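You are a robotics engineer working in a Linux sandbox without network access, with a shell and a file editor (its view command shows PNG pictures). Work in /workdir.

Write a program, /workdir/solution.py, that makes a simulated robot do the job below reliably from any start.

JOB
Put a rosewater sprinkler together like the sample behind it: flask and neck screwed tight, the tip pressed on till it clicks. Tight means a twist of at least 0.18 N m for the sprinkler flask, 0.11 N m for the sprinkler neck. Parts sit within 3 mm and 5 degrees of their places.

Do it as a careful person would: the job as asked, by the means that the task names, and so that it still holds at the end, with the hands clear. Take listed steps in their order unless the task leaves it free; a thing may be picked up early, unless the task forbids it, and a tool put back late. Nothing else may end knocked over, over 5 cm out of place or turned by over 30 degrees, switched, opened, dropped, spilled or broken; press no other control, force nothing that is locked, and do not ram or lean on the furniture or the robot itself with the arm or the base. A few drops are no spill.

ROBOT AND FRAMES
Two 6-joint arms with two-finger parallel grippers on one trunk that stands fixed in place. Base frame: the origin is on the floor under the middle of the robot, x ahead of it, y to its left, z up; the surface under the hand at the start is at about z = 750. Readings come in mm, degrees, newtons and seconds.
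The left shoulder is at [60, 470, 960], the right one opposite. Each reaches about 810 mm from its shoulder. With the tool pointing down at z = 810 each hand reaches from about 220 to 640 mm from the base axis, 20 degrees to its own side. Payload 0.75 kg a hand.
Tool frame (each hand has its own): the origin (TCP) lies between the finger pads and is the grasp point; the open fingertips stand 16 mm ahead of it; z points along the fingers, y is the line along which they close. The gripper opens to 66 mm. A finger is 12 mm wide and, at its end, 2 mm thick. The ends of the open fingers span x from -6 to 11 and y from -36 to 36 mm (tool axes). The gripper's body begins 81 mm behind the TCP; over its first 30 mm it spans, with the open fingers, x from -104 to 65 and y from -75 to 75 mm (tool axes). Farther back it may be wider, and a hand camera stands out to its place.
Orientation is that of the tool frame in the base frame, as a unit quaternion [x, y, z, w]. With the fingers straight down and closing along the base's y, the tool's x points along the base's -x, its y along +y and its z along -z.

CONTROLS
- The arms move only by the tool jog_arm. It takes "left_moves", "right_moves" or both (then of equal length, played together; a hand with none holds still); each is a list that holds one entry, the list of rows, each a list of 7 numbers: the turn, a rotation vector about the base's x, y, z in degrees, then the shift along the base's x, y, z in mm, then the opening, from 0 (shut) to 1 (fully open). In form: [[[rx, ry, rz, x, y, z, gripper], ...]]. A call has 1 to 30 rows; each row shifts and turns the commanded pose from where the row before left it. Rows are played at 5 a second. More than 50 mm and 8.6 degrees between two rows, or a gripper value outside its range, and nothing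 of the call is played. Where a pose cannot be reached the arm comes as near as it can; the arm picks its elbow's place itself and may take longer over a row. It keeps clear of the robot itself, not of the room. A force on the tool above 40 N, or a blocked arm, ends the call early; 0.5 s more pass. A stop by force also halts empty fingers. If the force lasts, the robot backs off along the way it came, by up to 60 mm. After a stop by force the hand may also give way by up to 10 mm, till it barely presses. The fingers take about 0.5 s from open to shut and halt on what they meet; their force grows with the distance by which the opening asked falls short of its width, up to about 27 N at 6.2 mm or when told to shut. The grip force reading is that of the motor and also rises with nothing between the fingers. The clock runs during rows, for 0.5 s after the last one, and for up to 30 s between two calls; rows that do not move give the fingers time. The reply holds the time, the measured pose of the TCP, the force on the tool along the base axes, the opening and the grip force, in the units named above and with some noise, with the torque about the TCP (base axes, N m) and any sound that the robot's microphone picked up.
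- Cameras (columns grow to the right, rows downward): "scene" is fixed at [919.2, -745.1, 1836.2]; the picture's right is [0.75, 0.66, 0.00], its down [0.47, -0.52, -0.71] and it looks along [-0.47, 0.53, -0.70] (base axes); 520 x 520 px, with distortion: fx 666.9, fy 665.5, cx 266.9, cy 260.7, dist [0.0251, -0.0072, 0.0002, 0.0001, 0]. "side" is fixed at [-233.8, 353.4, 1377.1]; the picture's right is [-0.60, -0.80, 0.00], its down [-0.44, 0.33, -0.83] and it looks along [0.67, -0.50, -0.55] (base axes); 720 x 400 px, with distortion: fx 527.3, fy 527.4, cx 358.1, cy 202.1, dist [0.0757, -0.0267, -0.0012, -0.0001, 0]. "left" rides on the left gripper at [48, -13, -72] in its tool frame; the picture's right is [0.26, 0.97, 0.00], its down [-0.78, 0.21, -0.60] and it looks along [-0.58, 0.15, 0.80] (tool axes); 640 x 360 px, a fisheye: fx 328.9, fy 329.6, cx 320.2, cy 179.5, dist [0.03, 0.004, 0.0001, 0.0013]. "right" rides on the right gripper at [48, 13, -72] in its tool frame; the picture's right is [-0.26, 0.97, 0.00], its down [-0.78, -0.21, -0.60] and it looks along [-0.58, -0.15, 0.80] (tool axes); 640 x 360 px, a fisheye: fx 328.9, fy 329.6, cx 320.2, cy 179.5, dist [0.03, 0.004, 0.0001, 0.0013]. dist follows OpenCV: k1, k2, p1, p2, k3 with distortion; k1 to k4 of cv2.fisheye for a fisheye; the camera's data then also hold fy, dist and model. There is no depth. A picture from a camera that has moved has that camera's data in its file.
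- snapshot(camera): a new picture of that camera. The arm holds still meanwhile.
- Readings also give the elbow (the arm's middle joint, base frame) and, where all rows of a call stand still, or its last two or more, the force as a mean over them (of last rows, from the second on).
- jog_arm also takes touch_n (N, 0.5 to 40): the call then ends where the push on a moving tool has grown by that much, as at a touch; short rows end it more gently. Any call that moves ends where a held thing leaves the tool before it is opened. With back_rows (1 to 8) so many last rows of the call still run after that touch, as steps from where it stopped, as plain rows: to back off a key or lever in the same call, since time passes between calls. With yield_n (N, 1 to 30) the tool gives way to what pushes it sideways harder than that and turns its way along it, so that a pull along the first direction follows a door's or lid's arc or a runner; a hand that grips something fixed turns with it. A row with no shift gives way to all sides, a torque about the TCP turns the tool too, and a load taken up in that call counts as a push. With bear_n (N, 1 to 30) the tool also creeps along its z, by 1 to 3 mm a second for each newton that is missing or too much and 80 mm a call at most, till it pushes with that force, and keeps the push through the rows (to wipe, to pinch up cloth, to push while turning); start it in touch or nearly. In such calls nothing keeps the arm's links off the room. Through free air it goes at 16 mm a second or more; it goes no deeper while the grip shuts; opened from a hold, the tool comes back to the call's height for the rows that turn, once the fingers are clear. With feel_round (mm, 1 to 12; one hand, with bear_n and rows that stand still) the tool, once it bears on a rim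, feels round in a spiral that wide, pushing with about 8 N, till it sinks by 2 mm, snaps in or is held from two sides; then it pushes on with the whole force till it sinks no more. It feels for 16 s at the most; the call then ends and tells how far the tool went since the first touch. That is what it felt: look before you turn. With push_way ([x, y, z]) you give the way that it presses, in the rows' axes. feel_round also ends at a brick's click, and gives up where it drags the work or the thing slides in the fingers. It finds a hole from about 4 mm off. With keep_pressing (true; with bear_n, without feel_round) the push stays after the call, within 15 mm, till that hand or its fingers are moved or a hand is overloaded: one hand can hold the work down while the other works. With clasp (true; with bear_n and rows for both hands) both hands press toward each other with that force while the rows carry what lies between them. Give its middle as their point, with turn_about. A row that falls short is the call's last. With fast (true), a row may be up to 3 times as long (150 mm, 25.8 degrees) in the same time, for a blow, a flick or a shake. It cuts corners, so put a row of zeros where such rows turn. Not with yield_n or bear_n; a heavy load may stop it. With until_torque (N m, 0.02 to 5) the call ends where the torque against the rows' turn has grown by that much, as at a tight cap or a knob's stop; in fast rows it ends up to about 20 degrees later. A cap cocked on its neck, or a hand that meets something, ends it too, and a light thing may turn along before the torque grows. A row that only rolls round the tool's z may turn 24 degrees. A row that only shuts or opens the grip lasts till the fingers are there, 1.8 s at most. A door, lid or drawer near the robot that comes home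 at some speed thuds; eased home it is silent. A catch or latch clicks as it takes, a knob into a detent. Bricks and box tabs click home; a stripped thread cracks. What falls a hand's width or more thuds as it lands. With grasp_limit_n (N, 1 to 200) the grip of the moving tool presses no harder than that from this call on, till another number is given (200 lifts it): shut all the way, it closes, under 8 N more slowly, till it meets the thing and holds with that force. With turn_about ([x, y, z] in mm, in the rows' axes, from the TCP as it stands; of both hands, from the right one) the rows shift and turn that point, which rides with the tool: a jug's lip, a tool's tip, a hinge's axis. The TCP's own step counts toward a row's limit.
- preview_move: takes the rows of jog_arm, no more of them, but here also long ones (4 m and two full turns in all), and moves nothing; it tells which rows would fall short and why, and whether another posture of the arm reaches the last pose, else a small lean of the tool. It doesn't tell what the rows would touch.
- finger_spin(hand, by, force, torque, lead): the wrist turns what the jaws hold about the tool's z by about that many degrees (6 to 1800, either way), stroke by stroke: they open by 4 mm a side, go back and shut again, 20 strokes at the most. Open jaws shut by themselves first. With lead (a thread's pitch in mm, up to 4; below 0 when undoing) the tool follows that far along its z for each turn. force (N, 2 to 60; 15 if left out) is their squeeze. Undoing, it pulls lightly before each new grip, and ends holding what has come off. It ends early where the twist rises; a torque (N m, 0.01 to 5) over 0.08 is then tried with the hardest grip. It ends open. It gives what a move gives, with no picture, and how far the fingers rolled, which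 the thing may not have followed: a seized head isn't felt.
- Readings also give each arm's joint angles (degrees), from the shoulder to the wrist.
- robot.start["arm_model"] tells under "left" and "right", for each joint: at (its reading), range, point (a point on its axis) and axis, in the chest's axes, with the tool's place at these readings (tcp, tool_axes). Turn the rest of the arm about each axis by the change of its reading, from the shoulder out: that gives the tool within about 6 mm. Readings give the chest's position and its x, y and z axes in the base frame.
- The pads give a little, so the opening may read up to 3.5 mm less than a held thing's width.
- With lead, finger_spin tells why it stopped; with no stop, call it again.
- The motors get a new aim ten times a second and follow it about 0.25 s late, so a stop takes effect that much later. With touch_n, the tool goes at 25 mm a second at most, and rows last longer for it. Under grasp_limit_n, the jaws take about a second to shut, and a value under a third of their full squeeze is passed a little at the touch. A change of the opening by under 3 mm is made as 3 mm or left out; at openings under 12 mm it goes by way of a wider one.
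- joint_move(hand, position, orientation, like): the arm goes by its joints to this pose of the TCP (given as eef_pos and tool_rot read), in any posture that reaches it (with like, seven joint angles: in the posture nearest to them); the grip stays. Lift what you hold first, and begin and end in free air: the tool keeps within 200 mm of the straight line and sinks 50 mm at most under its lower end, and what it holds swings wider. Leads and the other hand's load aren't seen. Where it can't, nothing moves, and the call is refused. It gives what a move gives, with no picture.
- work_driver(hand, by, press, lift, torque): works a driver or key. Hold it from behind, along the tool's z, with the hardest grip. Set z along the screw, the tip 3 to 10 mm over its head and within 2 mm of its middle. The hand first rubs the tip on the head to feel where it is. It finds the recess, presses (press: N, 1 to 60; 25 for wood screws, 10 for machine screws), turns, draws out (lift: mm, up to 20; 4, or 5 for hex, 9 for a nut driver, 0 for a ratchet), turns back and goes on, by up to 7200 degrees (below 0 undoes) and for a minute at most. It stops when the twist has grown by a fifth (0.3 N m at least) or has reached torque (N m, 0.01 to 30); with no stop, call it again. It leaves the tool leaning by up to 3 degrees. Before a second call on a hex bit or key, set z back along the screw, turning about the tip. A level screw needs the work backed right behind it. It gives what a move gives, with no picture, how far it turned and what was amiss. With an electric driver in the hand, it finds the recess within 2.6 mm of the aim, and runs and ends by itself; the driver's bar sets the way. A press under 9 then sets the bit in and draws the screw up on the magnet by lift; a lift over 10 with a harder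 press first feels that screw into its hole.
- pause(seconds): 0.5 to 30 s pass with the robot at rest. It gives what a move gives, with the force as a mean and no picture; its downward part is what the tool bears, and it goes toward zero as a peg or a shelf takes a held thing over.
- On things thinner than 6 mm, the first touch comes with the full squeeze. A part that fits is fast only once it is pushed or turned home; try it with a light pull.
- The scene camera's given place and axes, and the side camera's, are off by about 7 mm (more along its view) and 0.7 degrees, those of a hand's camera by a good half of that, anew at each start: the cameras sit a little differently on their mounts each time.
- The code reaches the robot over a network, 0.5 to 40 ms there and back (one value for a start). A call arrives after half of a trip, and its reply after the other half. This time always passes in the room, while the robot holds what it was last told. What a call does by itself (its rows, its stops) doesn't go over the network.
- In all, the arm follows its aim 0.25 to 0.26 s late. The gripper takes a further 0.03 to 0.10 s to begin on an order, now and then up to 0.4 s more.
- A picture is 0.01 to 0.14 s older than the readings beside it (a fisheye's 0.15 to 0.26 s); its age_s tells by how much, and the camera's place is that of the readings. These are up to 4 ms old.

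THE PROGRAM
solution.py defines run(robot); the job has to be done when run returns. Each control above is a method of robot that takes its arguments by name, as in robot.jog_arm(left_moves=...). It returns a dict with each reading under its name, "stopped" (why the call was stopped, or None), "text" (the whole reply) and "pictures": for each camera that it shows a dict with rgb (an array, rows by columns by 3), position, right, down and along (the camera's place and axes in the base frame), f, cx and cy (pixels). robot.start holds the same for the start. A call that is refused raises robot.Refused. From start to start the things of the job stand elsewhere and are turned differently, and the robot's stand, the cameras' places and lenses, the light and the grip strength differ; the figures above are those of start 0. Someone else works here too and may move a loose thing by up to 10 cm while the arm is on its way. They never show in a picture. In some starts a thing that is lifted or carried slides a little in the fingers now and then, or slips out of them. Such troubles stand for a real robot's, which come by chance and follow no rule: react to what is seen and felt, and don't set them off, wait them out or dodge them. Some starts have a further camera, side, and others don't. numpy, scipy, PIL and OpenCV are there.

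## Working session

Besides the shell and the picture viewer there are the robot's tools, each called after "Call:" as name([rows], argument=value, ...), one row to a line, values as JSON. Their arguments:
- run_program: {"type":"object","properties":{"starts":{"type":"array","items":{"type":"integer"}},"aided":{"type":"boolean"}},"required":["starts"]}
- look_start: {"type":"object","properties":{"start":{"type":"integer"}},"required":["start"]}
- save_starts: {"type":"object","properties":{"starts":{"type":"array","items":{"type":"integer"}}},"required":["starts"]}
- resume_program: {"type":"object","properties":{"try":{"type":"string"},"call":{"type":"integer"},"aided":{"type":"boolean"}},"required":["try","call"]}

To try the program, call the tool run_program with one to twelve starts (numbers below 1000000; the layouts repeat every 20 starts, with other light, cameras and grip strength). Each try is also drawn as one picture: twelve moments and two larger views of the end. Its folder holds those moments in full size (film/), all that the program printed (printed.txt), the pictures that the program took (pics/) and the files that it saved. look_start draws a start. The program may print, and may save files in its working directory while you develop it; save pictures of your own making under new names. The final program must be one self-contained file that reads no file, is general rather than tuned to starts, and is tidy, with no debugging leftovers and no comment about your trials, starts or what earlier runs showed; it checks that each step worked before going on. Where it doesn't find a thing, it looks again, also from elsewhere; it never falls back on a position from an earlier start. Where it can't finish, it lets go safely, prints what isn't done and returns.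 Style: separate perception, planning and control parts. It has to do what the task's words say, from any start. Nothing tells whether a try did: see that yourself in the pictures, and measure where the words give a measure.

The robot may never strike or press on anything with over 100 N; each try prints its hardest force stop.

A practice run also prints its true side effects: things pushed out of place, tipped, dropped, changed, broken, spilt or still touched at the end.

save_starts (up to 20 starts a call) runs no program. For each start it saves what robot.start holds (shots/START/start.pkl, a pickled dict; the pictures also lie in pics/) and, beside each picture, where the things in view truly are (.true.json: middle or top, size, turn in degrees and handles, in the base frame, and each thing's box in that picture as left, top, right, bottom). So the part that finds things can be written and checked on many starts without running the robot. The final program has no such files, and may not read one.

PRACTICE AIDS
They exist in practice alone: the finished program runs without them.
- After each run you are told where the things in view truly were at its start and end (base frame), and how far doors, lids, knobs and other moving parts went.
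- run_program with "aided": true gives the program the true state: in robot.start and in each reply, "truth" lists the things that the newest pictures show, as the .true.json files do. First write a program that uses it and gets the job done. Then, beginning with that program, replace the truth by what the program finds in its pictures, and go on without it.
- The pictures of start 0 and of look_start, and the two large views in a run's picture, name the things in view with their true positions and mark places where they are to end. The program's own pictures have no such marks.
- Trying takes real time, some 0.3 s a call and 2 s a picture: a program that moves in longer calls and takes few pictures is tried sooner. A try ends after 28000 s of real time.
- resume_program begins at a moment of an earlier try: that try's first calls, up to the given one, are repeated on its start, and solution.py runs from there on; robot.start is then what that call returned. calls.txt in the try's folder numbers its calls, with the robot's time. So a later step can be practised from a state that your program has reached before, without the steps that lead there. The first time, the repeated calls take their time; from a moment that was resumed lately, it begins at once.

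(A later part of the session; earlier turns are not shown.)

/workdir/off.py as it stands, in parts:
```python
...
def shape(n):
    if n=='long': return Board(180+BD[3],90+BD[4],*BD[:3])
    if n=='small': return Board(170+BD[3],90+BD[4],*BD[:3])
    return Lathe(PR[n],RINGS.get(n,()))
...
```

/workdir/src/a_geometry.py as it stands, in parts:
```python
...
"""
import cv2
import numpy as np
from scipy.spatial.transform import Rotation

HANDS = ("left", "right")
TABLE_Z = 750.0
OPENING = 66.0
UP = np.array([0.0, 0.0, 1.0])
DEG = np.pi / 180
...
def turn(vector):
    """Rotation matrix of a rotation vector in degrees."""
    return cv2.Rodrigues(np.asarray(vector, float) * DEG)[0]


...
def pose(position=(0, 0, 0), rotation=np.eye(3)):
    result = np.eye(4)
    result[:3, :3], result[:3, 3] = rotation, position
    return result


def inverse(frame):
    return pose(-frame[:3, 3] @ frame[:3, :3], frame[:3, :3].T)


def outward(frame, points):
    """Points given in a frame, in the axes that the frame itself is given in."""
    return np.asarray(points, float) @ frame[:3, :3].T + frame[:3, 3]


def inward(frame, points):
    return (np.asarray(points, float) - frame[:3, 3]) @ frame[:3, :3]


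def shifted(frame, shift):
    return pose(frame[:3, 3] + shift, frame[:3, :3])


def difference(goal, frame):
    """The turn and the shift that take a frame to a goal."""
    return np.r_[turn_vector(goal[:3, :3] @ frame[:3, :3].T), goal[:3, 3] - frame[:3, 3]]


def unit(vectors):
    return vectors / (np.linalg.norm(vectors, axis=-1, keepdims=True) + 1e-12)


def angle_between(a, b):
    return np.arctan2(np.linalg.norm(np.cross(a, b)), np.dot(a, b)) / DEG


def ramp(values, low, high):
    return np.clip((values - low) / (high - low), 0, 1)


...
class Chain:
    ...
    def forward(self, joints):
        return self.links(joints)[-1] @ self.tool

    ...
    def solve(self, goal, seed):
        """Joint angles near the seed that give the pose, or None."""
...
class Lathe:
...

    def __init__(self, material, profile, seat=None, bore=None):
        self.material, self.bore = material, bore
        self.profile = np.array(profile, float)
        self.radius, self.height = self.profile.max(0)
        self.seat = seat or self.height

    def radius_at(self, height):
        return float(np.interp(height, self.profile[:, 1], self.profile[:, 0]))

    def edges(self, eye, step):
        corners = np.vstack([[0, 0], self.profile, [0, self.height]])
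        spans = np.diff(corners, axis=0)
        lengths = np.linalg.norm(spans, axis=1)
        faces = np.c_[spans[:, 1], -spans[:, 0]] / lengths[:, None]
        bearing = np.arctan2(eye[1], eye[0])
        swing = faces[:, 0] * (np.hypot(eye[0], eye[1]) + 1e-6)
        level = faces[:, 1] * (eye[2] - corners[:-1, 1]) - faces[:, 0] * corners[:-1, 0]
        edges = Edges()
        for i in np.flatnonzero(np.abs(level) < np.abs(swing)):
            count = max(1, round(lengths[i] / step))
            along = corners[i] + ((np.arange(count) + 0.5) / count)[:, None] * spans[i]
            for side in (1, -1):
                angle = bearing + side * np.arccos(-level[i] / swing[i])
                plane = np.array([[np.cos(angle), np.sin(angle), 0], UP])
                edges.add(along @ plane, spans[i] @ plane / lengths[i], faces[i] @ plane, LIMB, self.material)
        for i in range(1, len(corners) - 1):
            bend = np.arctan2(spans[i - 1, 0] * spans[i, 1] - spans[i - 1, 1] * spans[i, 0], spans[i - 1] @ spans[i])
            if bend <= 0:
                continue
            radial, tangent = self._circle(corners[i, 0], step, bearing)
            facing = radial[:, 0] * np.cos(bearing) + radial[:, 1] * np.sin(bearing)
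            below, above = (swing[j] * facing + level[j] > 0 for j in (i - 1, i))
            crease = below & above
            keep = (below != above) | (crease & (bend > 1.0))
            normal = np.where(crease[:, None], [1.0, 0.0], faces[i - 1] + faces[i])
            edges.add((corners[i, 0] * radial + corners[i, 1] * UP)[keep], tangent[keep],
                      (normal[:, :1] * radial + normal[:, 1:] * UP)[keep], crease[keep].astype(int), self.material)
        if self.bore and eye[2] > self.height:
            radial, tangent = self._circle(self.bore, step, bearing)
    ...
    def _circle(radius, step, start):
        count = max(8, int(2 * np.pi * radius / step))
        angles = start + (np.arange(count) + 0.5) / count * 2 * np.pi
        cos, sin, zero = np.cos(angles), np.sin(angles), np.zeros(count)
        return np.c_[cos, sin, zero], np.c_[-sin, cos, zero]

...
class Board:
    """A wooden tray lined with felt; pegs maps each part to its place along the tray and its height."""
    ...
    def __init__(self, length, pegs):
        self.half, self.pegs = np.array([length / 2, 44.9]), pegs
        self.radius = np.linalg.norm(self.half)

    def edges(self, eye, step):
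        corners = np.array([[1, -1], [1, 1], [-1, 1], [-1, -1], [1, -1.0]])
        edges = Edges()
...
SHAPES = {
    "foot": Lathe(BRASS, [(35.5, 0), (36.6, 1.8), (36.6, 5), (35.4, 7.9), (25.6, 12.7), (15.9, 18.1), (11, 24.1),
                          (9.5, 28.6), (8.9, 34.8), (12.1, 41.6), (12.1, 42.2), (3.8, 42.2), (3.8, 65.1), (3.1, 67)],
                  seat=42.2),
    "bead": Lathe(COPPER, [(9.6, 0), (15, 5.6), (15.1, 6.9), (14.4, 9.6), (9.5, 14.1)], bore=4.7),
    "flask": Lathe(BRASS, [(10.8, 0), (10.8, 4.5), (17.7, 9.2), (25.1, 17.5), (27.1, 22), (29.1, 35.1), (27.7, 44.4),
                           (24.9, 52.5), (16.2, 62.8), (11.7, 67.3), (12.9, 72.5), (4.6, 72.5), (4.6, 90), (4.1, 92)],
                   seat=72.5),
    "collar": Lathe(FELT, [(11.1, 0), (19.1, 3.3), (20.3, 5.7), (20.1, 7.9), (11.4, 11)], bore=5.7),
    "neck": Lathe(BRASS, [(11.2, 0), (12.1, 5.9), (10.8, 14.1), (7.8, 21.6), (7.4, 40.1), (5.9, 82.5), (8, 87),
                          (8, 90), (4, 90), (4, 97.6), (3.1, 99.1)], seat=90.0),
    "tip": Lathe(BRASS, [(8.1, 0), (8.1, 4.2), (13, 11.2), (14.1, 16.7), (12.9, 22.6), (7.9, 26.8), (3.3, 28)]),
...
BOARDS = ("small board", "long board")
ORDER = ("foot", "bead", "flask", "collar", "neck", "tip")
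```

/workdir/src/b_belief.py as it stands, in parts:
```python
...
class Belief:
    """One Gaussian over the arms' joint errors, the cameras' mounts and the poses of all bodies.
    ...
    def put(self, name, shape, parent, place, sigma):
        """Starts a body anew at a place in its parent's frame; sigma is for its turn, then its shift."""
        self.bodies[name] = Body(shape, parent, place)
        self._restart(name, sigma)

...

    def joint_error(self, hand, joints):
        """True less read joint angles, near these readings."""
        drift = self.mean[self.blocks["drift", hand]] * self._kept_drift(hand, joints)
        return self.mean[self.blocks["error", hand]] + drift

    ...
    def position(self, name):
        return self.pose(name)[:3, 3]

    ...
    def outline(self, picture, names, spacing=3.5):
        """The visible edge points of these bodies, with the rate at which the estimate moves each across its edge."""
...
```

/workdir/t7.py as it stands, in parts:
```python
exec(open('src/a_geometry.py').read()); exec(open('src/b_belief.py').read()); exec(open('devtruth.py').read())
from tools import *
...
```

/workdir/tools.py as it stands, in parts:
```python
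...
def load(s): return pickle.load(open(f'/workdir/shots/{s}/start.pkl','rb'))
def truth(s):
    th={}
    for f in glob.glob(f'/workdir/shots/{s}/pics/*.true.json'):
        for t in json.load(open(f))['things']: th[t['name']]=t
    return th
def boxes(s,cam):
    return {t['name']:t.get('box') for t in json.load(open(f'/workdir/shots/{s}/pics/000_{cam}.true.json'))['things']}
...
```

View /workdir/v/a.png

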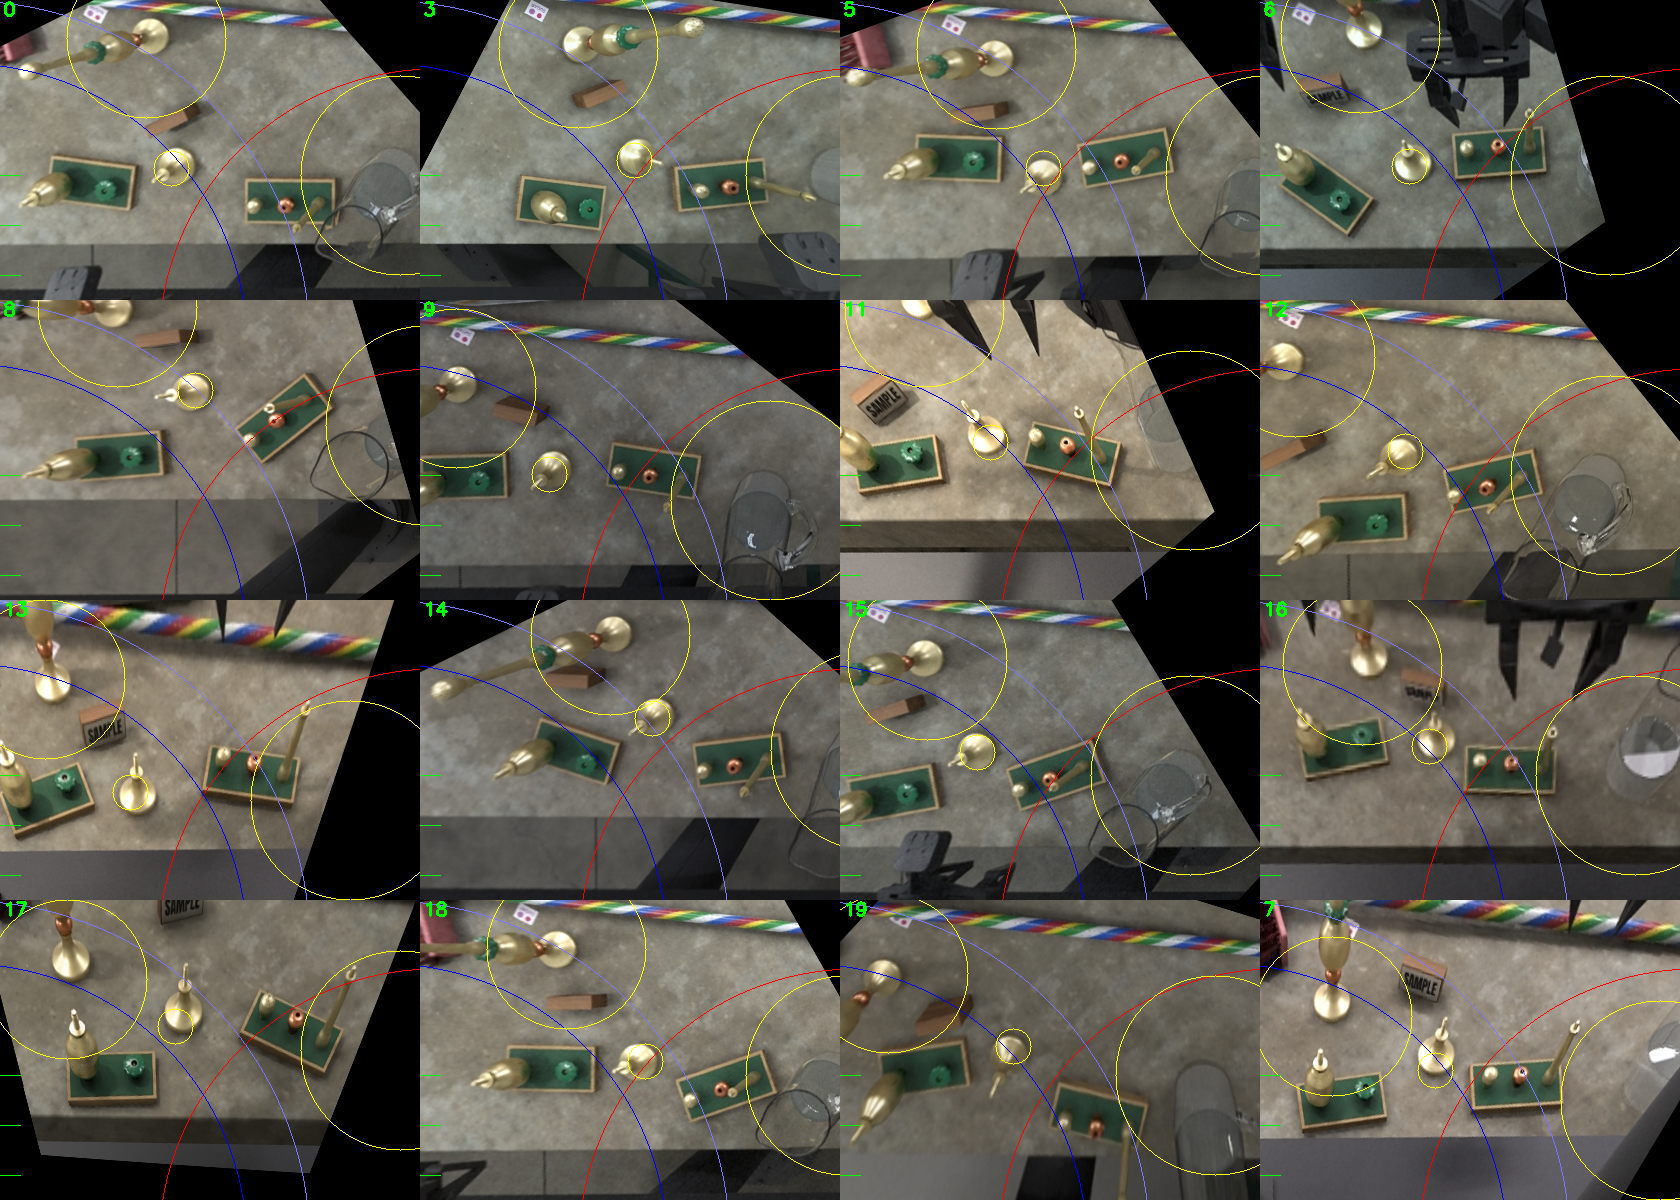

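```bash
cd /workdir; python3 - <<'E'
s=open('src/a_geometry.py').read()
s=s.replace('''import cv2
import numpy as np
''','''from collections import namedtuple

import cv2
import numpy as np
''')
s=s.replace('''ORDER = ("foot", "bead", "flask", "collar", "neck", "tip")
''','''
# What a part goes onto; the height at which it is gripped and its width there; the height of its bottom
# over that of its base when merely put on and when home; the twist to reach (N m) if it is screwed.
Part = namedtuple("Part", "base waist width loose home twist")
PARTS = {
    "foot": Part(None, 39.0, 24.2, 0.0, 0.0, None),
    "bead": Part("foot", 6.5, 30.2, 42.2, 42.2, None),
    "flask": Part("foot", 35.0, 58.2, 59.9, 56.3, 0.18),
    "collar": Part("flask", 6.5, 40.6, 72.5, 72.5, None),
    "neck": Part("flask", 33.0, 15.5, 87.1, 83.5, 0.11),
    "tip": Part("neck", 16.7, 28.2, 94.0, 90.0, None),
}


class Setback(Exception):
    """A step did not work out; it may be tried again after a new look at things."""
''')
s=s.replace('''def ramp(values''','''def rotation_onto(a, b):
    """The shortest rotation that takes direction a to direction b."""
    return turn(unit(np.cross(a, b)) * angle_between(a, b))


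def bearing(vector):
    return np.arctan2(vector[1], vector[0]) / DEG


def ramp(values''')
s=s.replace("bearing = np.arctan2(eye[1], eye[0])","toward = np.arctan2(eye[1], eye[0])").replace("angle = bearing + side","angle = toward + side").replace("step, bearing)","step, toward)").replace("np.cos(bearing) + radial[:, 1] * np.sin(bearing)","np.cos(toward) + radial[:, 1] * np.sin(toward)")
s=s.replace('''        self.seat = seat or self.height
''','''        heights = np.linspace(0, self.height, int(self.height / 9) + 2)
        self.skin = np.vstack([self._circle(r, 12, 0)[0] * r + z * UP for z in heights for r in [self.radius_at(z)]])
''').replace("profile, seat=None, bore=None","profile, bore=None")
s=s.replace('''(3.8, 65.1), (3.1, 67)],
                  seat=42.2),''','''(3.8, 65.1), (3.1, 67)]),''').replace('''(4.6, 90), (4.1, 92)],
                   seat=72.5),''','''(4.6, 90), (4.1, 92)]),''').replace("(3.1, 99.1)], seat=90.0)","(3.1, 99.1)])")
s=s.replace('''        self.radius = np.linalg.norm(self.half)
''','''        self.radius = np.linalg.norm(self.half)
        self.corners = np.array([[1, -1], [1, 1], [-1, 1], [-1, -1.0]]) * self.half
        self.skin = np.array([[along, 0, 29.0] for along, _ in pegs.values()])
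''')
open('src/a_geometry.py','w').write(s)
E
cat > src/d_planning.py <<'E'


# ======================================================================== planning

PAD = np.array([0.0, 0.0, 7.0])
Grip = namedtuple("Grip", "cost hand hold")


def tool_axes(heading, tilt=0.0, roll=0.0):
    """The tool pointing down, then leaning so that it points toward the heading, then rolled about its own z."""
    return turn(UP * heading) @ turn([0, -tilt, 0]) @ np.diag([-1.0, 1.0, -1.0]) @ turn(UP * roll)


def grasp_pose(part, frame, axes):
    """The tool's pose, with these axes, that has the part's waist between the middles of the pads."""
    return pose(outward(frame, PARTS[part].waist * UP) - axes @ PAD, axes)


def holding_pose(hold, bottom, axes):
    """The tool's pose, with about these axes, in which a part held so stands upright with its bottom at a point."""
    axes = rotation_onto(axes @ hold[:3, 2], UP) @ axes
    return pose(bottom - axes @ hold[:3, 3], axes)


def approach_gap(part):
    return min(OPENING, PARTS[part].width + 24)


class Gripper:
    """Boxes (low corner, high corner) around a gripper, in its tool's axes."""
    BODY = np.array([[[30, -35, -111], [70, 35, -62]], [[-104, -75, -140], [65, 75, -81]],
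                     [[-55, -55, -240], [55, 55, -140]]], float)
    FINGER = np.array([[[-7, 0, 0], [12, 9, 17]], [[-14, 0, -20], [16, 18, 0]],
                       [[-23, 0, -45], [22, 32, -20]], [[-32, 0, -81], [30, 42, -45]]], float)

    @classmethod
    def fingers(cls, gap):
        one = cls.FINGER + [0, gap / 2, 0]
        return np.concatenate([one, np.sort(one * [1, -1, 1], axis=1)])

    @staticmethod
    def around(shape, hold):
        heights = np.linspace(0, shape.height, 4)
        rings = [outward(hold, [[x * r, y * r, z] for x, y in ((1, 0), (0, 1), (-1, 0), (0, -1)) for z in (a, b)])
                 for a, b in zip(heights, heights[1:]) for r in [max(map(shape.radius_at, np.linspace(a, b, 5)))]]
        return np.array([[ring.min(0), ring.max(0)] for ring in rings])

    @staticmethod
    def distance(boxes, tool, points):
        """From the nearest point to the nearest box; below zero by how deep it lies inside."""
        if not len(points):
            return np.inf
        beyond = np.abs(inward(tool, points)[:, None] - boxes.mean(1)) - (boxes[:, 1] - boxes[:, 0]) / 2
        return float((np.linalg.norm(np.maximum(beyond, 0), axis=2) + np.minimum(beyond.max(2), 0)).min())

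    @staticmethod
    def lowest(boxes, tool):
        return float(tool[2, 3] + np.minimum(boxes[:, 0] * tool[2, :3], boxes[:, 1] * tool[2, :3]).sum(1).min())


class Room:
    """What a hand has to keep clear of: the known things, and whatever may stand around the work area."""
    FENCE_DISTANCE, FENCE_HEIGHT = 75.0, 215.0

    def __init__(self, belief, area):
        self.points = {name: outward(belief.pose(name), body.shape.skin)
                       for name, body in belief.bodies.items() if belief.carrier(name) is None}
        ring = np.array([turn(UP * angle)[:2, 0] for angle in range(0, 360, 20)]) * self.FENCE_DISTANCE
        corners = cv2.convexHull((area[:, None] + ring).reshape(-1, 2).astype(np.float32))[:, 0]
        posts = np.vstack([np.linspace(a, b, int(np.linalg.norm(b - a) / 30) + 1, endpoint=False)
                           for a, b in zip(corners, np.roll(corners, 1, axis=0))])
        self.fence = np.array([[x, y, TABLE_Z + z] for x, y in posts if x > area[:, 0].min() - 20
                               for z in np.linspace(35, self.FENCE_HEIGHT, 6)])

    def clearance(self, tool, gap, load=None, touching=()):
        """The fingers and their load may come close to the things that they are to touch; the rest may not."""
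        front = Gripper.fingers(gap) if load is None else np.concatenate([Gripper.fingers(gap), load])
        others = [points for name, points in self.points.items() if name not in touching]
        return min(Gripper.distance(Gripper.BODY, tool, np.vstack(list(self.points.values()))),
                   Gripper.distance(front, tool, np.vstack(others)),
                   Gripper.lowest(Gripper.BODY, tool) - TABLE_Z - Board.felt_z,
                   np.inf if touching else Gripper.lowest(front, tool) - TABLE_Z - Board.felt_z)

    def risk(self, tool):
        return max(0.0, 15 - Gripper.distance(Gripper.BODY, tool, self.fence)) / 12


class Planner:
    """Chooses places, grips, views and ways. Poses are true ones; postures are joint angles as they will read."""
    UPRIGHT_REACH = 552.0
    TILTS = (0, 12, 20, 28, 36, 44)
    LEAST_CLEARANCE = 6.0

    def __init__(self, belief):
        self.belief = belief
        self.area = np.zeros((0, 2))

    def mark_area(self):
        """The table is sure to be there between the places where the boards and the foot have stood."""
        belief = self.belief
        rim = [belief.position("foot")[:2] + SHAPES["foot"].radius * turn(UP * a)[:2, 0] for a in range(0, 360, 30)]
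        corners = [outward(belief.pose(name), np.c_[SHAPES[name].corners, np.zeros(4)])[:, :2] for name in BOARDS]
        self.area = cv2.convexHull(np.vstack([self.area, rim, *corners]).astype(np.float32))[:, 0]

    def room(self):
        return Room(self.belief, self.area)

    def heading(self, hand, point):
        return bearing(point - self.belief.chains[hand].shoulder)

    def reach(self, hand, point):
        return np.linalg.norm((point - self.belief.chains[hand].shoulder)[..., :2], axis=-1)

    # ---------------------------------------------------------------- postures

    def posture(self, hand, goal, seed=None, spare=1.0):
        """The posture for a pose, or None where the arm would be stretched, at a limit or near a singular place."""
        chain = self.belief.chains[hand]
        if seed is None:
            heading = self.heading(hand, goal[:3, 3] - 200 * goal[:3, 2])
            roll = -bearing(tool_axes(heading).T @ rotation_onto(goal[:3, 2], -UP) @ goal[:3, 0])
            seed = np.array([heading, 25, 75, 0, 70, roll])
        joints = chain.solve(goal, seed)
        if joints is None:
            return None
        joints = joints - self.belief.joint_error(hand, joints - self.belief.joint_error(hand, joints))
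        low = np.maximum(chain.limits[:, 0] + 3, [-175, -175, 14 + 16 * spare, -110, 8 + 12 * spare, -175])
        high = np.minimum(chain.limits[:, 1] - 3, [175, 175, 175, 110, 175, 175])
        return joints if (joints > low).all() and (joints < high).all() else None

    def pose_at(self, hand, joints):
        return self.belief.chains[hand].forward(joints + self.belief.joint_error(hand, joints))

    def line(self, hand, joints, goal, step):
        """Postures along the straight way from a posture to a pose, or None."""
        start = self.pose_at(hand, joints)
        change = difference(goal, start)
        count = int(max(np.linalg.norm(change[3:]) / step, np.linalg.norm(change[:3]) / 5)) + 1
        path = [joints]
        for share in np.arange(1, count + 1) / count:
            between = pose(start[:3, 3] + share * change[3:], turn(share * change[:3]) @ start[:3, :3])
            path.append(self.posture(hand, between, path[-1], spare=0.0))
            if path[-1] is None:
                return None
        return path[1:]

    def _raised(self, hand, joints, height):
        """The way straight up to a height; the tool leans outward as far as that takes."""
        tool = self.pose_at(hand, joints)
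        if tool[2, 3] > height - 5:
            return []
        across = turn(UP * self.heading(hand, tool[:3, 3]))[:, 1]
        for lean in range(0, 41, 8):
            top = pose([*tool[:2, 3], height], turn(-lean * across) @ tool[:3, :3])
            if self.posture(hand, top, joints, spare=0.5) is not None:
                return self.line(hand, joints, top, 22)
        return None

    def route(self, hand, goal, gap, load=None):
        """Postures that lead up, across and down to a pose, no higher than it takes to stay clear of things."""
        start, end, room = self.belief.joints[hand], self.posture(hand, goal, spare=0.5), self.room()
        if end is None:
            return None
        heights = [self.pose_at(hand, joints)[2, 3] for joints in (start, end)]
        for height in np.arange(min(heights), 1140, 20):
            up, down = self._raised(hand, start, height), self._raised(hand, end, height)
            if up is None or down is None:
                break
            first, last = ([start, *up][-1], [end, *down][-1])
            across = np.linspace(first, last, int(np.abs((last - first) * [1, 1, 1, 0.7, 0.7, 0.4]).sum() / 4) + 3)
            tools = [self.pose_at(hand, joints) for joints in across]
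            risks = [room.risk(tool) for tool in tools]
            if (max(risks) <= max(risks[0], risks[-1]) + 0.5
                    and min(room.clearance(tool, gap, load) for tool in tools) > 14):
                return [*up, *across[1:], *[end, *down][-2::-1]]
        return None

    # ---------------------------------------------------------------- grips

    def _strain(self, hand, tool, rise, room, gap, touching):
        """The cost of working at a pose and of coming straight down to it from so much higher; None if it can't be."""
        joints = self.posture(hand, tool)
        if joints is None or self.posture(hand, shifted(tool, rise * UP), joints) is None:
            return None
        clearance = min(room.clearance(shifted(tool, share * rise * UP), gap, None, touching) for share in (0, 0.5, 1))
        if clearance < self.LEAST_CLEARANCE:
            return None
        return max(0.0, 18 - clearance) / 5 + room.risk(tool) + abs(joints[3]) / 60 + abs(joints[5]) / 120

    def _best_axes(self, hand, point, tilt, pose_for, rise, room, gap, touching):
        best = None
        for offset in (0, 20, -20, 40, -40, 60, -60) + (90, -90, 120, -120) * (tilt < 6):
            if best and best[0] < abs(offset) / 150:
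                break
            tool = pose_for(tool_axes(self.heading(hand, point) + offset, tilt))
            cost = self._strain(hand, tool, rise, room, gap, touching)
            if cost is not None and (best is None or cost < best[0]):
                best = cost, tool[:3, :3]
        return best

    def taking(self, hand, part, tilt, room):
        """Cost and axes of the best way for a hand to take a standing part with this tilt, or None."""
        frame = self.belief.pose(part)
        touching = (*self.belief.stack(part), self.belief.bodies[part].parent or part)
        return self._best_axes(hand, frame[:3, 3], tilt, lambda axes: grasp_pose(part, frame, axes), 30,
                               room, approach_gap(part), touching)

    def putting(self, hand, part, hold, bottom, room):
        """Cost and axes of the best way to set a part, held so, down at a point, or None."""
        tilt = np.arctan2(-hold[0, 2], -hold[2, 2]) / DEG
        rise = 25 if part == "foot" else SHAPES[PARTS[part].base].height - PARTS[part].loose + 12
        return self._best_axes(hand, bottom, tilt, lambda axes: holding_pose(hold, bottom, axes), rise,
                               room, approach_gap(part), (part, *self.belief.stack("foot")))

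    def grip(self, part, bottom):
        """The hand and the axes with which to take a part so that it can be put down at a point, or None."""
        room, best = self.room(), None
        for tilt in self.TILTS:
            for hand in HANDS:
                cost = tilt / 15 + (1.0 if tilt and PARTS[part].twist else 0.0)
                farthest = max(self.reach(hand, bottom), self.reach(hand, self.belief.position(part)))
                if (best and best[0] < cost) or farthest > 605 + 205 * np.sin(tilt * DEG):
                    continue
                hold = inverse(grasp_pose(part, np.eye(4), tool_axes(0, tilt)))
                putting = self.putting(hand, part, hold, bottom, room)
                taking = putting and self.taking(hand, part, tilt, room)
                if taking and (best is None or cost + putting[0] + taking[0] < best[0]):
                    best = cost + putting[0] + taking[0], hand, taking[1]
        return best

    # ---------------------------------------------------------------- places

    def driver(self, point):
        """The hand that can best stand upright over a point to screw there, or None."""
        hand = min(HANDS, key=lambda hand: self.reach(hand, point))
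        return hand if self.reach(hand, point) < self.UPRIGHT_REACH + 12 else None

    def sites(self):
        """Free spots for the foot where a hand can screw, the best first."""
        belief, low, high = self.belief, self.area.min(0), self.area.max(0)
        spots = np.array([[x, y, TABLE_Z] for x in np.arange(low[0], high[0], 6) for y in np.arange(low[1], high[1], 6)])
        spots = np.vstack([belief.position("foot"), spots])
        inside = np.array([cv2.pointPolygonTest(self.area, (float(x), float(y)), True) for x, y, _ in spots])
        free = np.min([np.linalg.norm(np.maximum(np.abs(inward(belief.pose(name), spots)[:, :2]) - SHAPES[name].half, 0), axis=1)
                       for name in BOARDS], axis=0) - SHAPES["foot"].radius
        reach = {hand: self.reach(hand, spots) for hand in HANDS}
        near, far = np.minimum(*reach.values()), np.maximum(*reach.values())
        cost = (np.maximum(near - 535, 0) / 25 + np.maximum(far - 590, 0) / 50 + np.maximum(25 - free, 0) / 10
                + np.maximum(36 - inside, 0) / 10 + np.linalg.norm(spots - spots[0], axis=1) / 300)
        cost[1:] += 1.0
        for part in list(PARTS)[1:]:
            if part not in belief.stack("foot"):
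                cost += np.maximum(125 - np.linalg.norm((spots - belief.position(part))[:, :2], axis=1), 0) / 40
        fits = (near < self.UPRIGHT_REACH) & (far < 700) & (inside > 20) & (free > 10)
        if "sample" in belief.bodies:
            fits &= np.linalg.norm(spots - belief.position("sample"), axis=1) > 165
        return spots[fits][np.argsort(cost[fits])]

    def view(self, hand, point, distance, tilt=0.0, roll=0.0):
        """The tool's pose from which its camera has a point clear of the fingers."""
        axes = tool_axes(self.heading(hand, point), tilt, roll)
        sight = axes @ [-np.sin(22 * DEG), 0, np.cos(22 * DEG)]
        return pose(point - distance * sight - axes @ self.belief.mounts[hand][:3, 3], axes)
E
python3 - <<'E'
s=open('/workdir/src/b_belief.py').read()
s=s.replace('''    def joint_error(self, hand, joints):''','''    def carrier(self, name):
        """The hand that a body goes with, or None."""
        while name in self.bodies:
            name = self.bodies[name].parent
        return name

    def stack(self, name):
        """A body and all that sit on it."""
        return [name, *(upper for other, body in self.bodies.items() if body.parent == name for upper in self.stack(other))]

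    def joint_error(self, hand, joints):''')
open('/workdir/src/b_belief.py','w').write(s)
E
cat > devtruth.py <<'E'


TRUTH_NAMES={'sprinkler foot':'foot','sprinkler flask':'flask','copper bead':'bead','green petal collar':'collar','sprinkler neck':'neck','pierced sprinkler tip':'tip','long peg board':'long board','small peg board':'small board','sample sprinkler':'sample','sample sign':'sign','water jug':'jug'}
def tdict(tr): return {TRUTH_NAMES.get(t['name'],t['name']):t for t in tr}
def seed_truth(B,T,sig=3.):
    for b in BOARDS:
        pegs=SHAPES[b].pegs; a,c=list(pegs)[0],list(pegs)[-1]; d=np.array(T[c]['centre'][:2])-T[a]['centre'][:2]
        B.put(b,SHAPES[b],None,pose([*T[b]['centre'][:2],TABLE_Z],turn(UP*np.degrees(np.arctan2(d[1],d[0])))),[.02,.02,2,sig,sig,.1])
        for n,(u,z) in pegs.items(): B.put(n,SHAPES[n],b,pose([u,0,z]),[.3,.3,.01,.5,.5,.2])
    B.put('foot',SHAPES['foot'],None,pose([*T['foot']['centre'][:2],TABLE_Z]),[.02,.02,.01,sig,sig,.1])
def overlay(B,pic,rgb,sc=1,names=None):
    im=cv2.resize(rgb,None,fx=sc,fy=sc,interpolation=cv2.INTER_CUBIC); o=B.outline(pic,names or list(B.bodies))
    for uv in (o['pixel'] if o else []): cv2.circle(im,tuple(np.round(((uv+.5)*sc-.5)*8).astype(int)),5,(255,0,255),-1,cv2.LINE_AA,3)
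    return im
np.set_printoptions(precision=2,suppress=True,linewidth=200)
E
cat > t8.py <<'E'
import time,sys
for f in('src/a_geometry.py','src/b_belief.py','src/d_planning.py','devtruth.py'): exec(open(f).read())
from tools import *
for s in (map(int,sys.argv[1:]) if sys.argv[1:] else range(20)):
    S=load(s); T=tdict(list(truth(s).values())); B=Belief(S); seed_truth(B,T); P=Planner(B); P.mark_area(); t=time.time()
    B.put('sample',SHAPES['foot'],None,pose([*T['sample']['centre'][:2],750]),[.1]*6)
    sites=P.sites()
    if not len(sites): print(s,'no site'); continue
    site=sites[0]; out='%2d move %3d site %d,%d L%d R%d'%(s,np.linalg.norm(site-B.position('foot')),*site[:2],P.reach('left',site),P.reach('right',site))
    for n,p in PARTS.items():
        bottom=site if n=='foot' else B.position(p.base)+p.loose*UP
        g=P.grip(n,bottom); out+=' | %s '%n[:4]+('%s%2d/%4d %.1f'%(g[1][0],angle_between(g[2][:,2],-UP)+.5,(bearing(g[2][:,1])-90-P.heading(g[1],B.position(n))+180)%360-180,g[0]) if g else 'NONE')
        B.put(n,SHAPES[n],p.base,pose(site if n=='foot' else p.home*UP),[.1]*6)
    print(out,'%.1fs'%(time.time()-t))
E
OMP_NUM_THREADS=1 python3 t8.py
```

```text
Traceback (most recent call last):
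  File "/workdir/t8.py", line 12, in <module>
    g=P.grip(n,bottom); out+=' | %s '%n[:4]+('%s%2d/%4d %.1f'%(g[1][0],angle_between(g[2][:,2],-UP)+.5,(bearing(g[2][:,1])-90-P.heading(g[1],B.position(n))+180)%360-180,g[0]) if g else 'NONE')
  File "<string>", line 225, in grip
  File "<string>", line 212, in putting
  File "<string>", line 192, in _best_axes
TypeError: can't multiply sequence by non-int of type 'numpy.bool'
```

```bash
cd /workdir; sed -i 's/+ (90, -90, 120, -120) \* (tilt < 6):/+ ((90, -90, 120, -120) if tilt < 6 else ()):/' src/d_planning.py; OMP_NUM_THREADS=1 python3 t8.py
```

```text
 0 move  55 site 364,30 L534 R585 | foot l 0/ -40 0.3 | bead l36/   0 6.0 | flas l 0/ -40 0.3 | coll l 0/   0 0.0 | neck r12/ -40 2.5 | tip r20/   0 1.3 1.0s
 1 move  98 site 365,30 L535 R586 | foot r12/   0 1.2 | bead r12/ -60 3.2 | flas l 0/ -40 0.3 | coll l 0/   0 0.0 | neck r12/   0 2.2 | tip l20/  20 1.7 0.9s
 2 move 101 site 359,57 L509 R606 | foot l 0/ -40 0.5 | bead l20/   0 1.3 | flas l 0/ -40 0.3 | coll l 0/   0 0.0 | neck r12/   0 2.5 | tip r20/   0 1.3 0.5s
 3 move  62 site 367,-34 L590 R533 | foot r 0/  60 0.5 | bead NONE | flas l12/  40 2.5 | coll l12/   0 0.8 | neck r 0/  40 0.3 | tip r20/  40 2.7 0.9s
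 4 move  96 site 365,-33 L588 R532 | foot r 0/  40 0.3 | bead r12/ -60 3.6 | flas l12/   0 1.8 | coll l12/   0 0.9 | neck r 0/  20 0.4 | tip r 0/ -40 0.3 0.6s
 5 move  34 site 406,-41 L617 R551 | foot r 0/   0 0.0 | bead NONE | flas l12/  20 2.2 | coll l12/   0 0.8 | neck r 0/  40 0.3 | tip r28/  60 3.3 0.8s
 6 move   0 site 417,101 L513 R673 | foot l 0/ -20 0.3 | bead l20/ -20 1.7 | flas l 0/   0 0.5 | coll l 0/   0 0.2 | neck l36/   0 3.4 | tip l12/  60 2.4 0.6s
 7 move   0 site 410,49 L547 R625 | foot l 0/ -39 0.7 | bead l20/   0 1.7 | flas l 0/ -20 0.5 | coll l 0/   0 0.3 | neck l36/   0 3.4 | tip l12/  20 1.1 0.8s
8 no site
 9 move   0 site 402,141 L474 R699 | foot l 0/ -20 0.3 | bead l12/ -20 1.4 | flas l 0/  20 0.6 | coll l 0/  40 0.5 | neck l28/   0 2.9 | tip l 0/ -40 0.3 0.4s
10 move  94 site 362,-30 L584 R533 | foot l12/   0 1.3 | bead r12/ -60 3.9 | flas l 0/ -20 0.2 | coll l12/   0 0.8 | neck r 0/  40 0.3 | tip r 0/ -20 0.2 0.5s
11 move  76 site 388,99 L495 R656 | foot l 0/ -60 0.6 | bead l20/ -20 2.2 | flas l 0/ -40 0.3 | coll l 0/  40 0.3 | neck l36/   0 3.4 | tip l12/  60 1.5 0.7s
12 move   0 site 447,109 L529 R696 | foot l 0/ -40 0.7 | bead l20/   0 1.3 | flas l 0/   0 0.3 | coll l12/  20 1.2 | neck l36/   0 3.4 | tip l 0/   0 0.0 0.5s
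13 move   0 site 365,139 L450 R680 | foot l 0/   0 0.0 | bead l20/ -20 1.7 | flas l 0/ -40 0.3 | coll l12/   0 1.0 | neck l36/   0 3.4 | tip l12/  20 1.1 0.4s
14 move 105 site 407,-61 L635 R536 | foot r12/  40 1.3 | bead NONE | flas l20/   0 3.0 | coll l20/   0 1.5 | neck r 0/  40 0.4 | tip r12/ -20 1.3 0.8s
15 move  87 site 357,117 L461 R658 | foot l 0/ -40 0.3 | bead l12/   0 1.1 | flas l 0/ -20 0.2 | coll l 0/  20 0.2 | neck l28/   0 2.9 | tip r36/  40 3.9 0.8s
16 move  66 site 395,82 L512 R646 | foot l 0/ -60 0.5 | bead l20/ -20 1.7 | flas l 0/ -40 0.3 | coll l 0/ 120 1.0 | neck l36/   0 3.4 | tip l12/  60 3.3 1.1s
17 move 125 site 372,34 L535 R593 | foot l12/ -20 1.2 | bead NONE | flas l 0/   0 0.0 | coll l12/ -40 2.0 | neck r12/ -60 3.1 | tip r20/   0 1.3 1.0s
18 move  59 site 369,-42 L598 R527 | foot r 0/  40 0.3 | bead r12/ -60 3.4 | flas l12/  20 2.4 | coll l12/   0 1.0 | neck r 0/  60 0.5 | tip r 0/ -40 0.3 0.7s
19 move  84 site 373,61 L514 R616 | foot l 0/ -60 0.5 | bead l20/ -20 2.6 | flas l 0/ -40 0.3 | coll l 0/ -20 0.4 | neck r20/ -60 3.6 | tip l12/  40 1.3 0.8s
```

```bash
cd /workdir; python3 - <<'E'
s=open('src/d_planning.py').read()
s=s.replace("(0, 20, -20, 40, -40, 60, -60) + ((90, -90, 120, -120) if tilt < 6 else ()):","sorted(range(-160, 161, 20), key=abs):")
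s=s.replace('''        inside = np.array([cv2.pointPolygonTest(self.area, (float(x), float(y)), True) for x, y, _ in spots])
''','''        table = cv2.convexHull(np.float32([*self.area, low, [low[0], high[1]]]))
        inside = np.array([cv2.pointPolygonTest(table, (float(x), float(y)), True) for x, y, _ in spots])
''')
open('src/d_planning.py','w').write(s)
E
OMP_NUM_THREADS=1 python3 t8.py
```

```text
 0 move  55 site 364,30 L534 R585 | foot l 0/ -40 0.3 | bead l36/   0 5.9 | flas l 0/ -40 0.3 | coll l 0/   0 0.0 | neck r12/ -40 2.5 | tip r20/   0 1.3 1.9s
 1 move  98 site 365,30 L535 R586 | foot r12/   0 1.2 | bead r12/ -80 2.4 | flas l 0/ -40 0.3 | coll l 0/   0 0.0 | neck r12/   0 2.2 | tip l20/  20 1.7 0.9s
 2 move 137 site 323,57 L489 R589 | foot l 0/ -40 0.5 | bead r12/ -80 2.4 | flas l 0/ -40 0.3 | coll l 0/   0 0.0 | neck r12/   0 2.5 | tip l12/  60 1.5 1.7s
 3 move 110 site 319,-40 L572 R501 | foot r 0/  60 0.5 | bead r12/ -80 3.2 | flas l 0/   0 0.0 | coll l 0/  40 0.3 | neck r 0/  40 0.3 | tip r 0/ -20 2.3 1.3s
 4 move  96 site 365,-33 L588 R532 | foot r 0/  40 0.3 | bead r12/ -80 2.4 | flas l12/   0 1.8 | coll l12/   0 0.9 | neck r 0/  20 0.4 | tip r 0/ -40 0.3 0.6s
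 5 move  34 site 406,-41 L617 R551 | foot r 0/   0 0.0 | bead r12/ -80 2.5 | flas l12/  20 2.2 | coll l12/   0 0.8 | neck r 0/  40 0.3 | tip r28/  60 3.3 1.5s
 6 move 105 site 319,59 L485 R590 | foot l 0/ -20 2.0 | bead l20/ -20 3.5 | flas l 0/   0 2.2 | coll l 0/   0 0.6 | neck r12/   0 2.8 | tip r20/   0 1.3 3.7s
 7 move 113 site 298,69 L465 R589 | foot l 0/ -39 0.3 | bead l20/   0 1.6 | flas l 0/ -20 0.2 | coll l 0/  20 0.2 | neck r12/ -40 2.6 | tip l 0/   0 0.0 0.9s
 8 move 160 site 421,-54 L636 R551 | foot l28/   0 1.9 | bead r12/ -80 2.0 | flas l20/  20 3.0 | coll l20/   0 1.3 | neck r 0/  80 0.7 | tip r20/  80 3.1 1.6s
 9 move   0 site 402,141 L474 R699 | foot l 0/ -20 0.3 | bead l12/ -20 1.4 | flas l 0/  20 0.6 | coll l 0/  40 0.5 | neck l28/   0 2.9 | tip l 0/ -40 0.3 0.5s
10 move  94 site 362,-30 L584 R533 | foot l12/   0 1.3 | bead r12/ -80 2.5 | flas l 0/ -20 0.2 | coll l12/   0 0.8 | neck r 0/  40 0.3 | tip r 0/ -20 0.2 0.6s
11 move  82 site 382,99 L491 R653 | foot l 0/ -60 0.6 | bead l20/ -20 2.2 | flas l 0/ -40 0.3 | coll l 0/  40 0.3 | neck l36/   0 3.4 | tip l12/  60 1.5 1.3s
12 move   0 site 447,109 L529 R696 | foot l 0/ -40 0.7 | bead l20/   0 1.3 | flas l 0/   0 0.3 | coll l12/  20 1.2 | neck l36/   0 3.4 | tip l 0/   0 0.0 0.9s
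13 move  90 site 318,61 L484 R590 | foot l 0/   0 0.0 | bead l20/ -20 1.7 | flas l 0/ -40 0.3 | coll l 0/ -20 0.2 | neck r12/ -60 3.1 | tip r20/   0 1.3 1.4s
14 move 105 site 407,-61 L635 R536 | foot r12/  40 1.3 | bead r12/ -80 2.5 | flas l20/   0 3.0 | coll l20/   0 1.5 | neck r 0/  40 0.4 | tip r12/ -20 1.3 1.4s
15 move 105 site 339,117 L450 R650 | foot l 0/ -40 0.3 | bead l12/   0 1.1 | flas l 0/ -20 0.2 | coll l 0/   0 0.0 | neck l28/   0 2.9 | tip l 0/  80 2.9 1.5s
16 move  82 site 383,94 L495 R650 | foot l 0/ -60 0.5 | bead l20/ -20 1.7 | flas l 0/ -40 0.3 | coll l 0/ 120 1.0 | neck l36/   0 3.4 | tip l12/  60 1.6 1.3s
17 move 153 site 366,-31 L587 R534 | foot l12/ -20 1.2 | bead NONE | flas l12/  20 2.4 | coll l12/   0 0.8 | neck r 0/  20 0.2 | tip r 0/  20 0.2 1.2s
18 move  77 site 351,-42 L589 R517 | foot r 0/  40 0.3 | bead r12/ -80 2.4 | flas l12/  20 2.4 | coll l12/   0 1.0 | neck r 0/  60 0.5 | tip r 0/ -20 0.2 0.7s
19 move 131 site 325,55 L492 R588 | foot l 0/ -60 0.7 | bead l20/ -20 3.1 | flas l 0/ -40 0.5 | coll l 0/ -20 0.4 | neck r12/ -60 2.7 | tip l12/  60 1.5 2.6s
```

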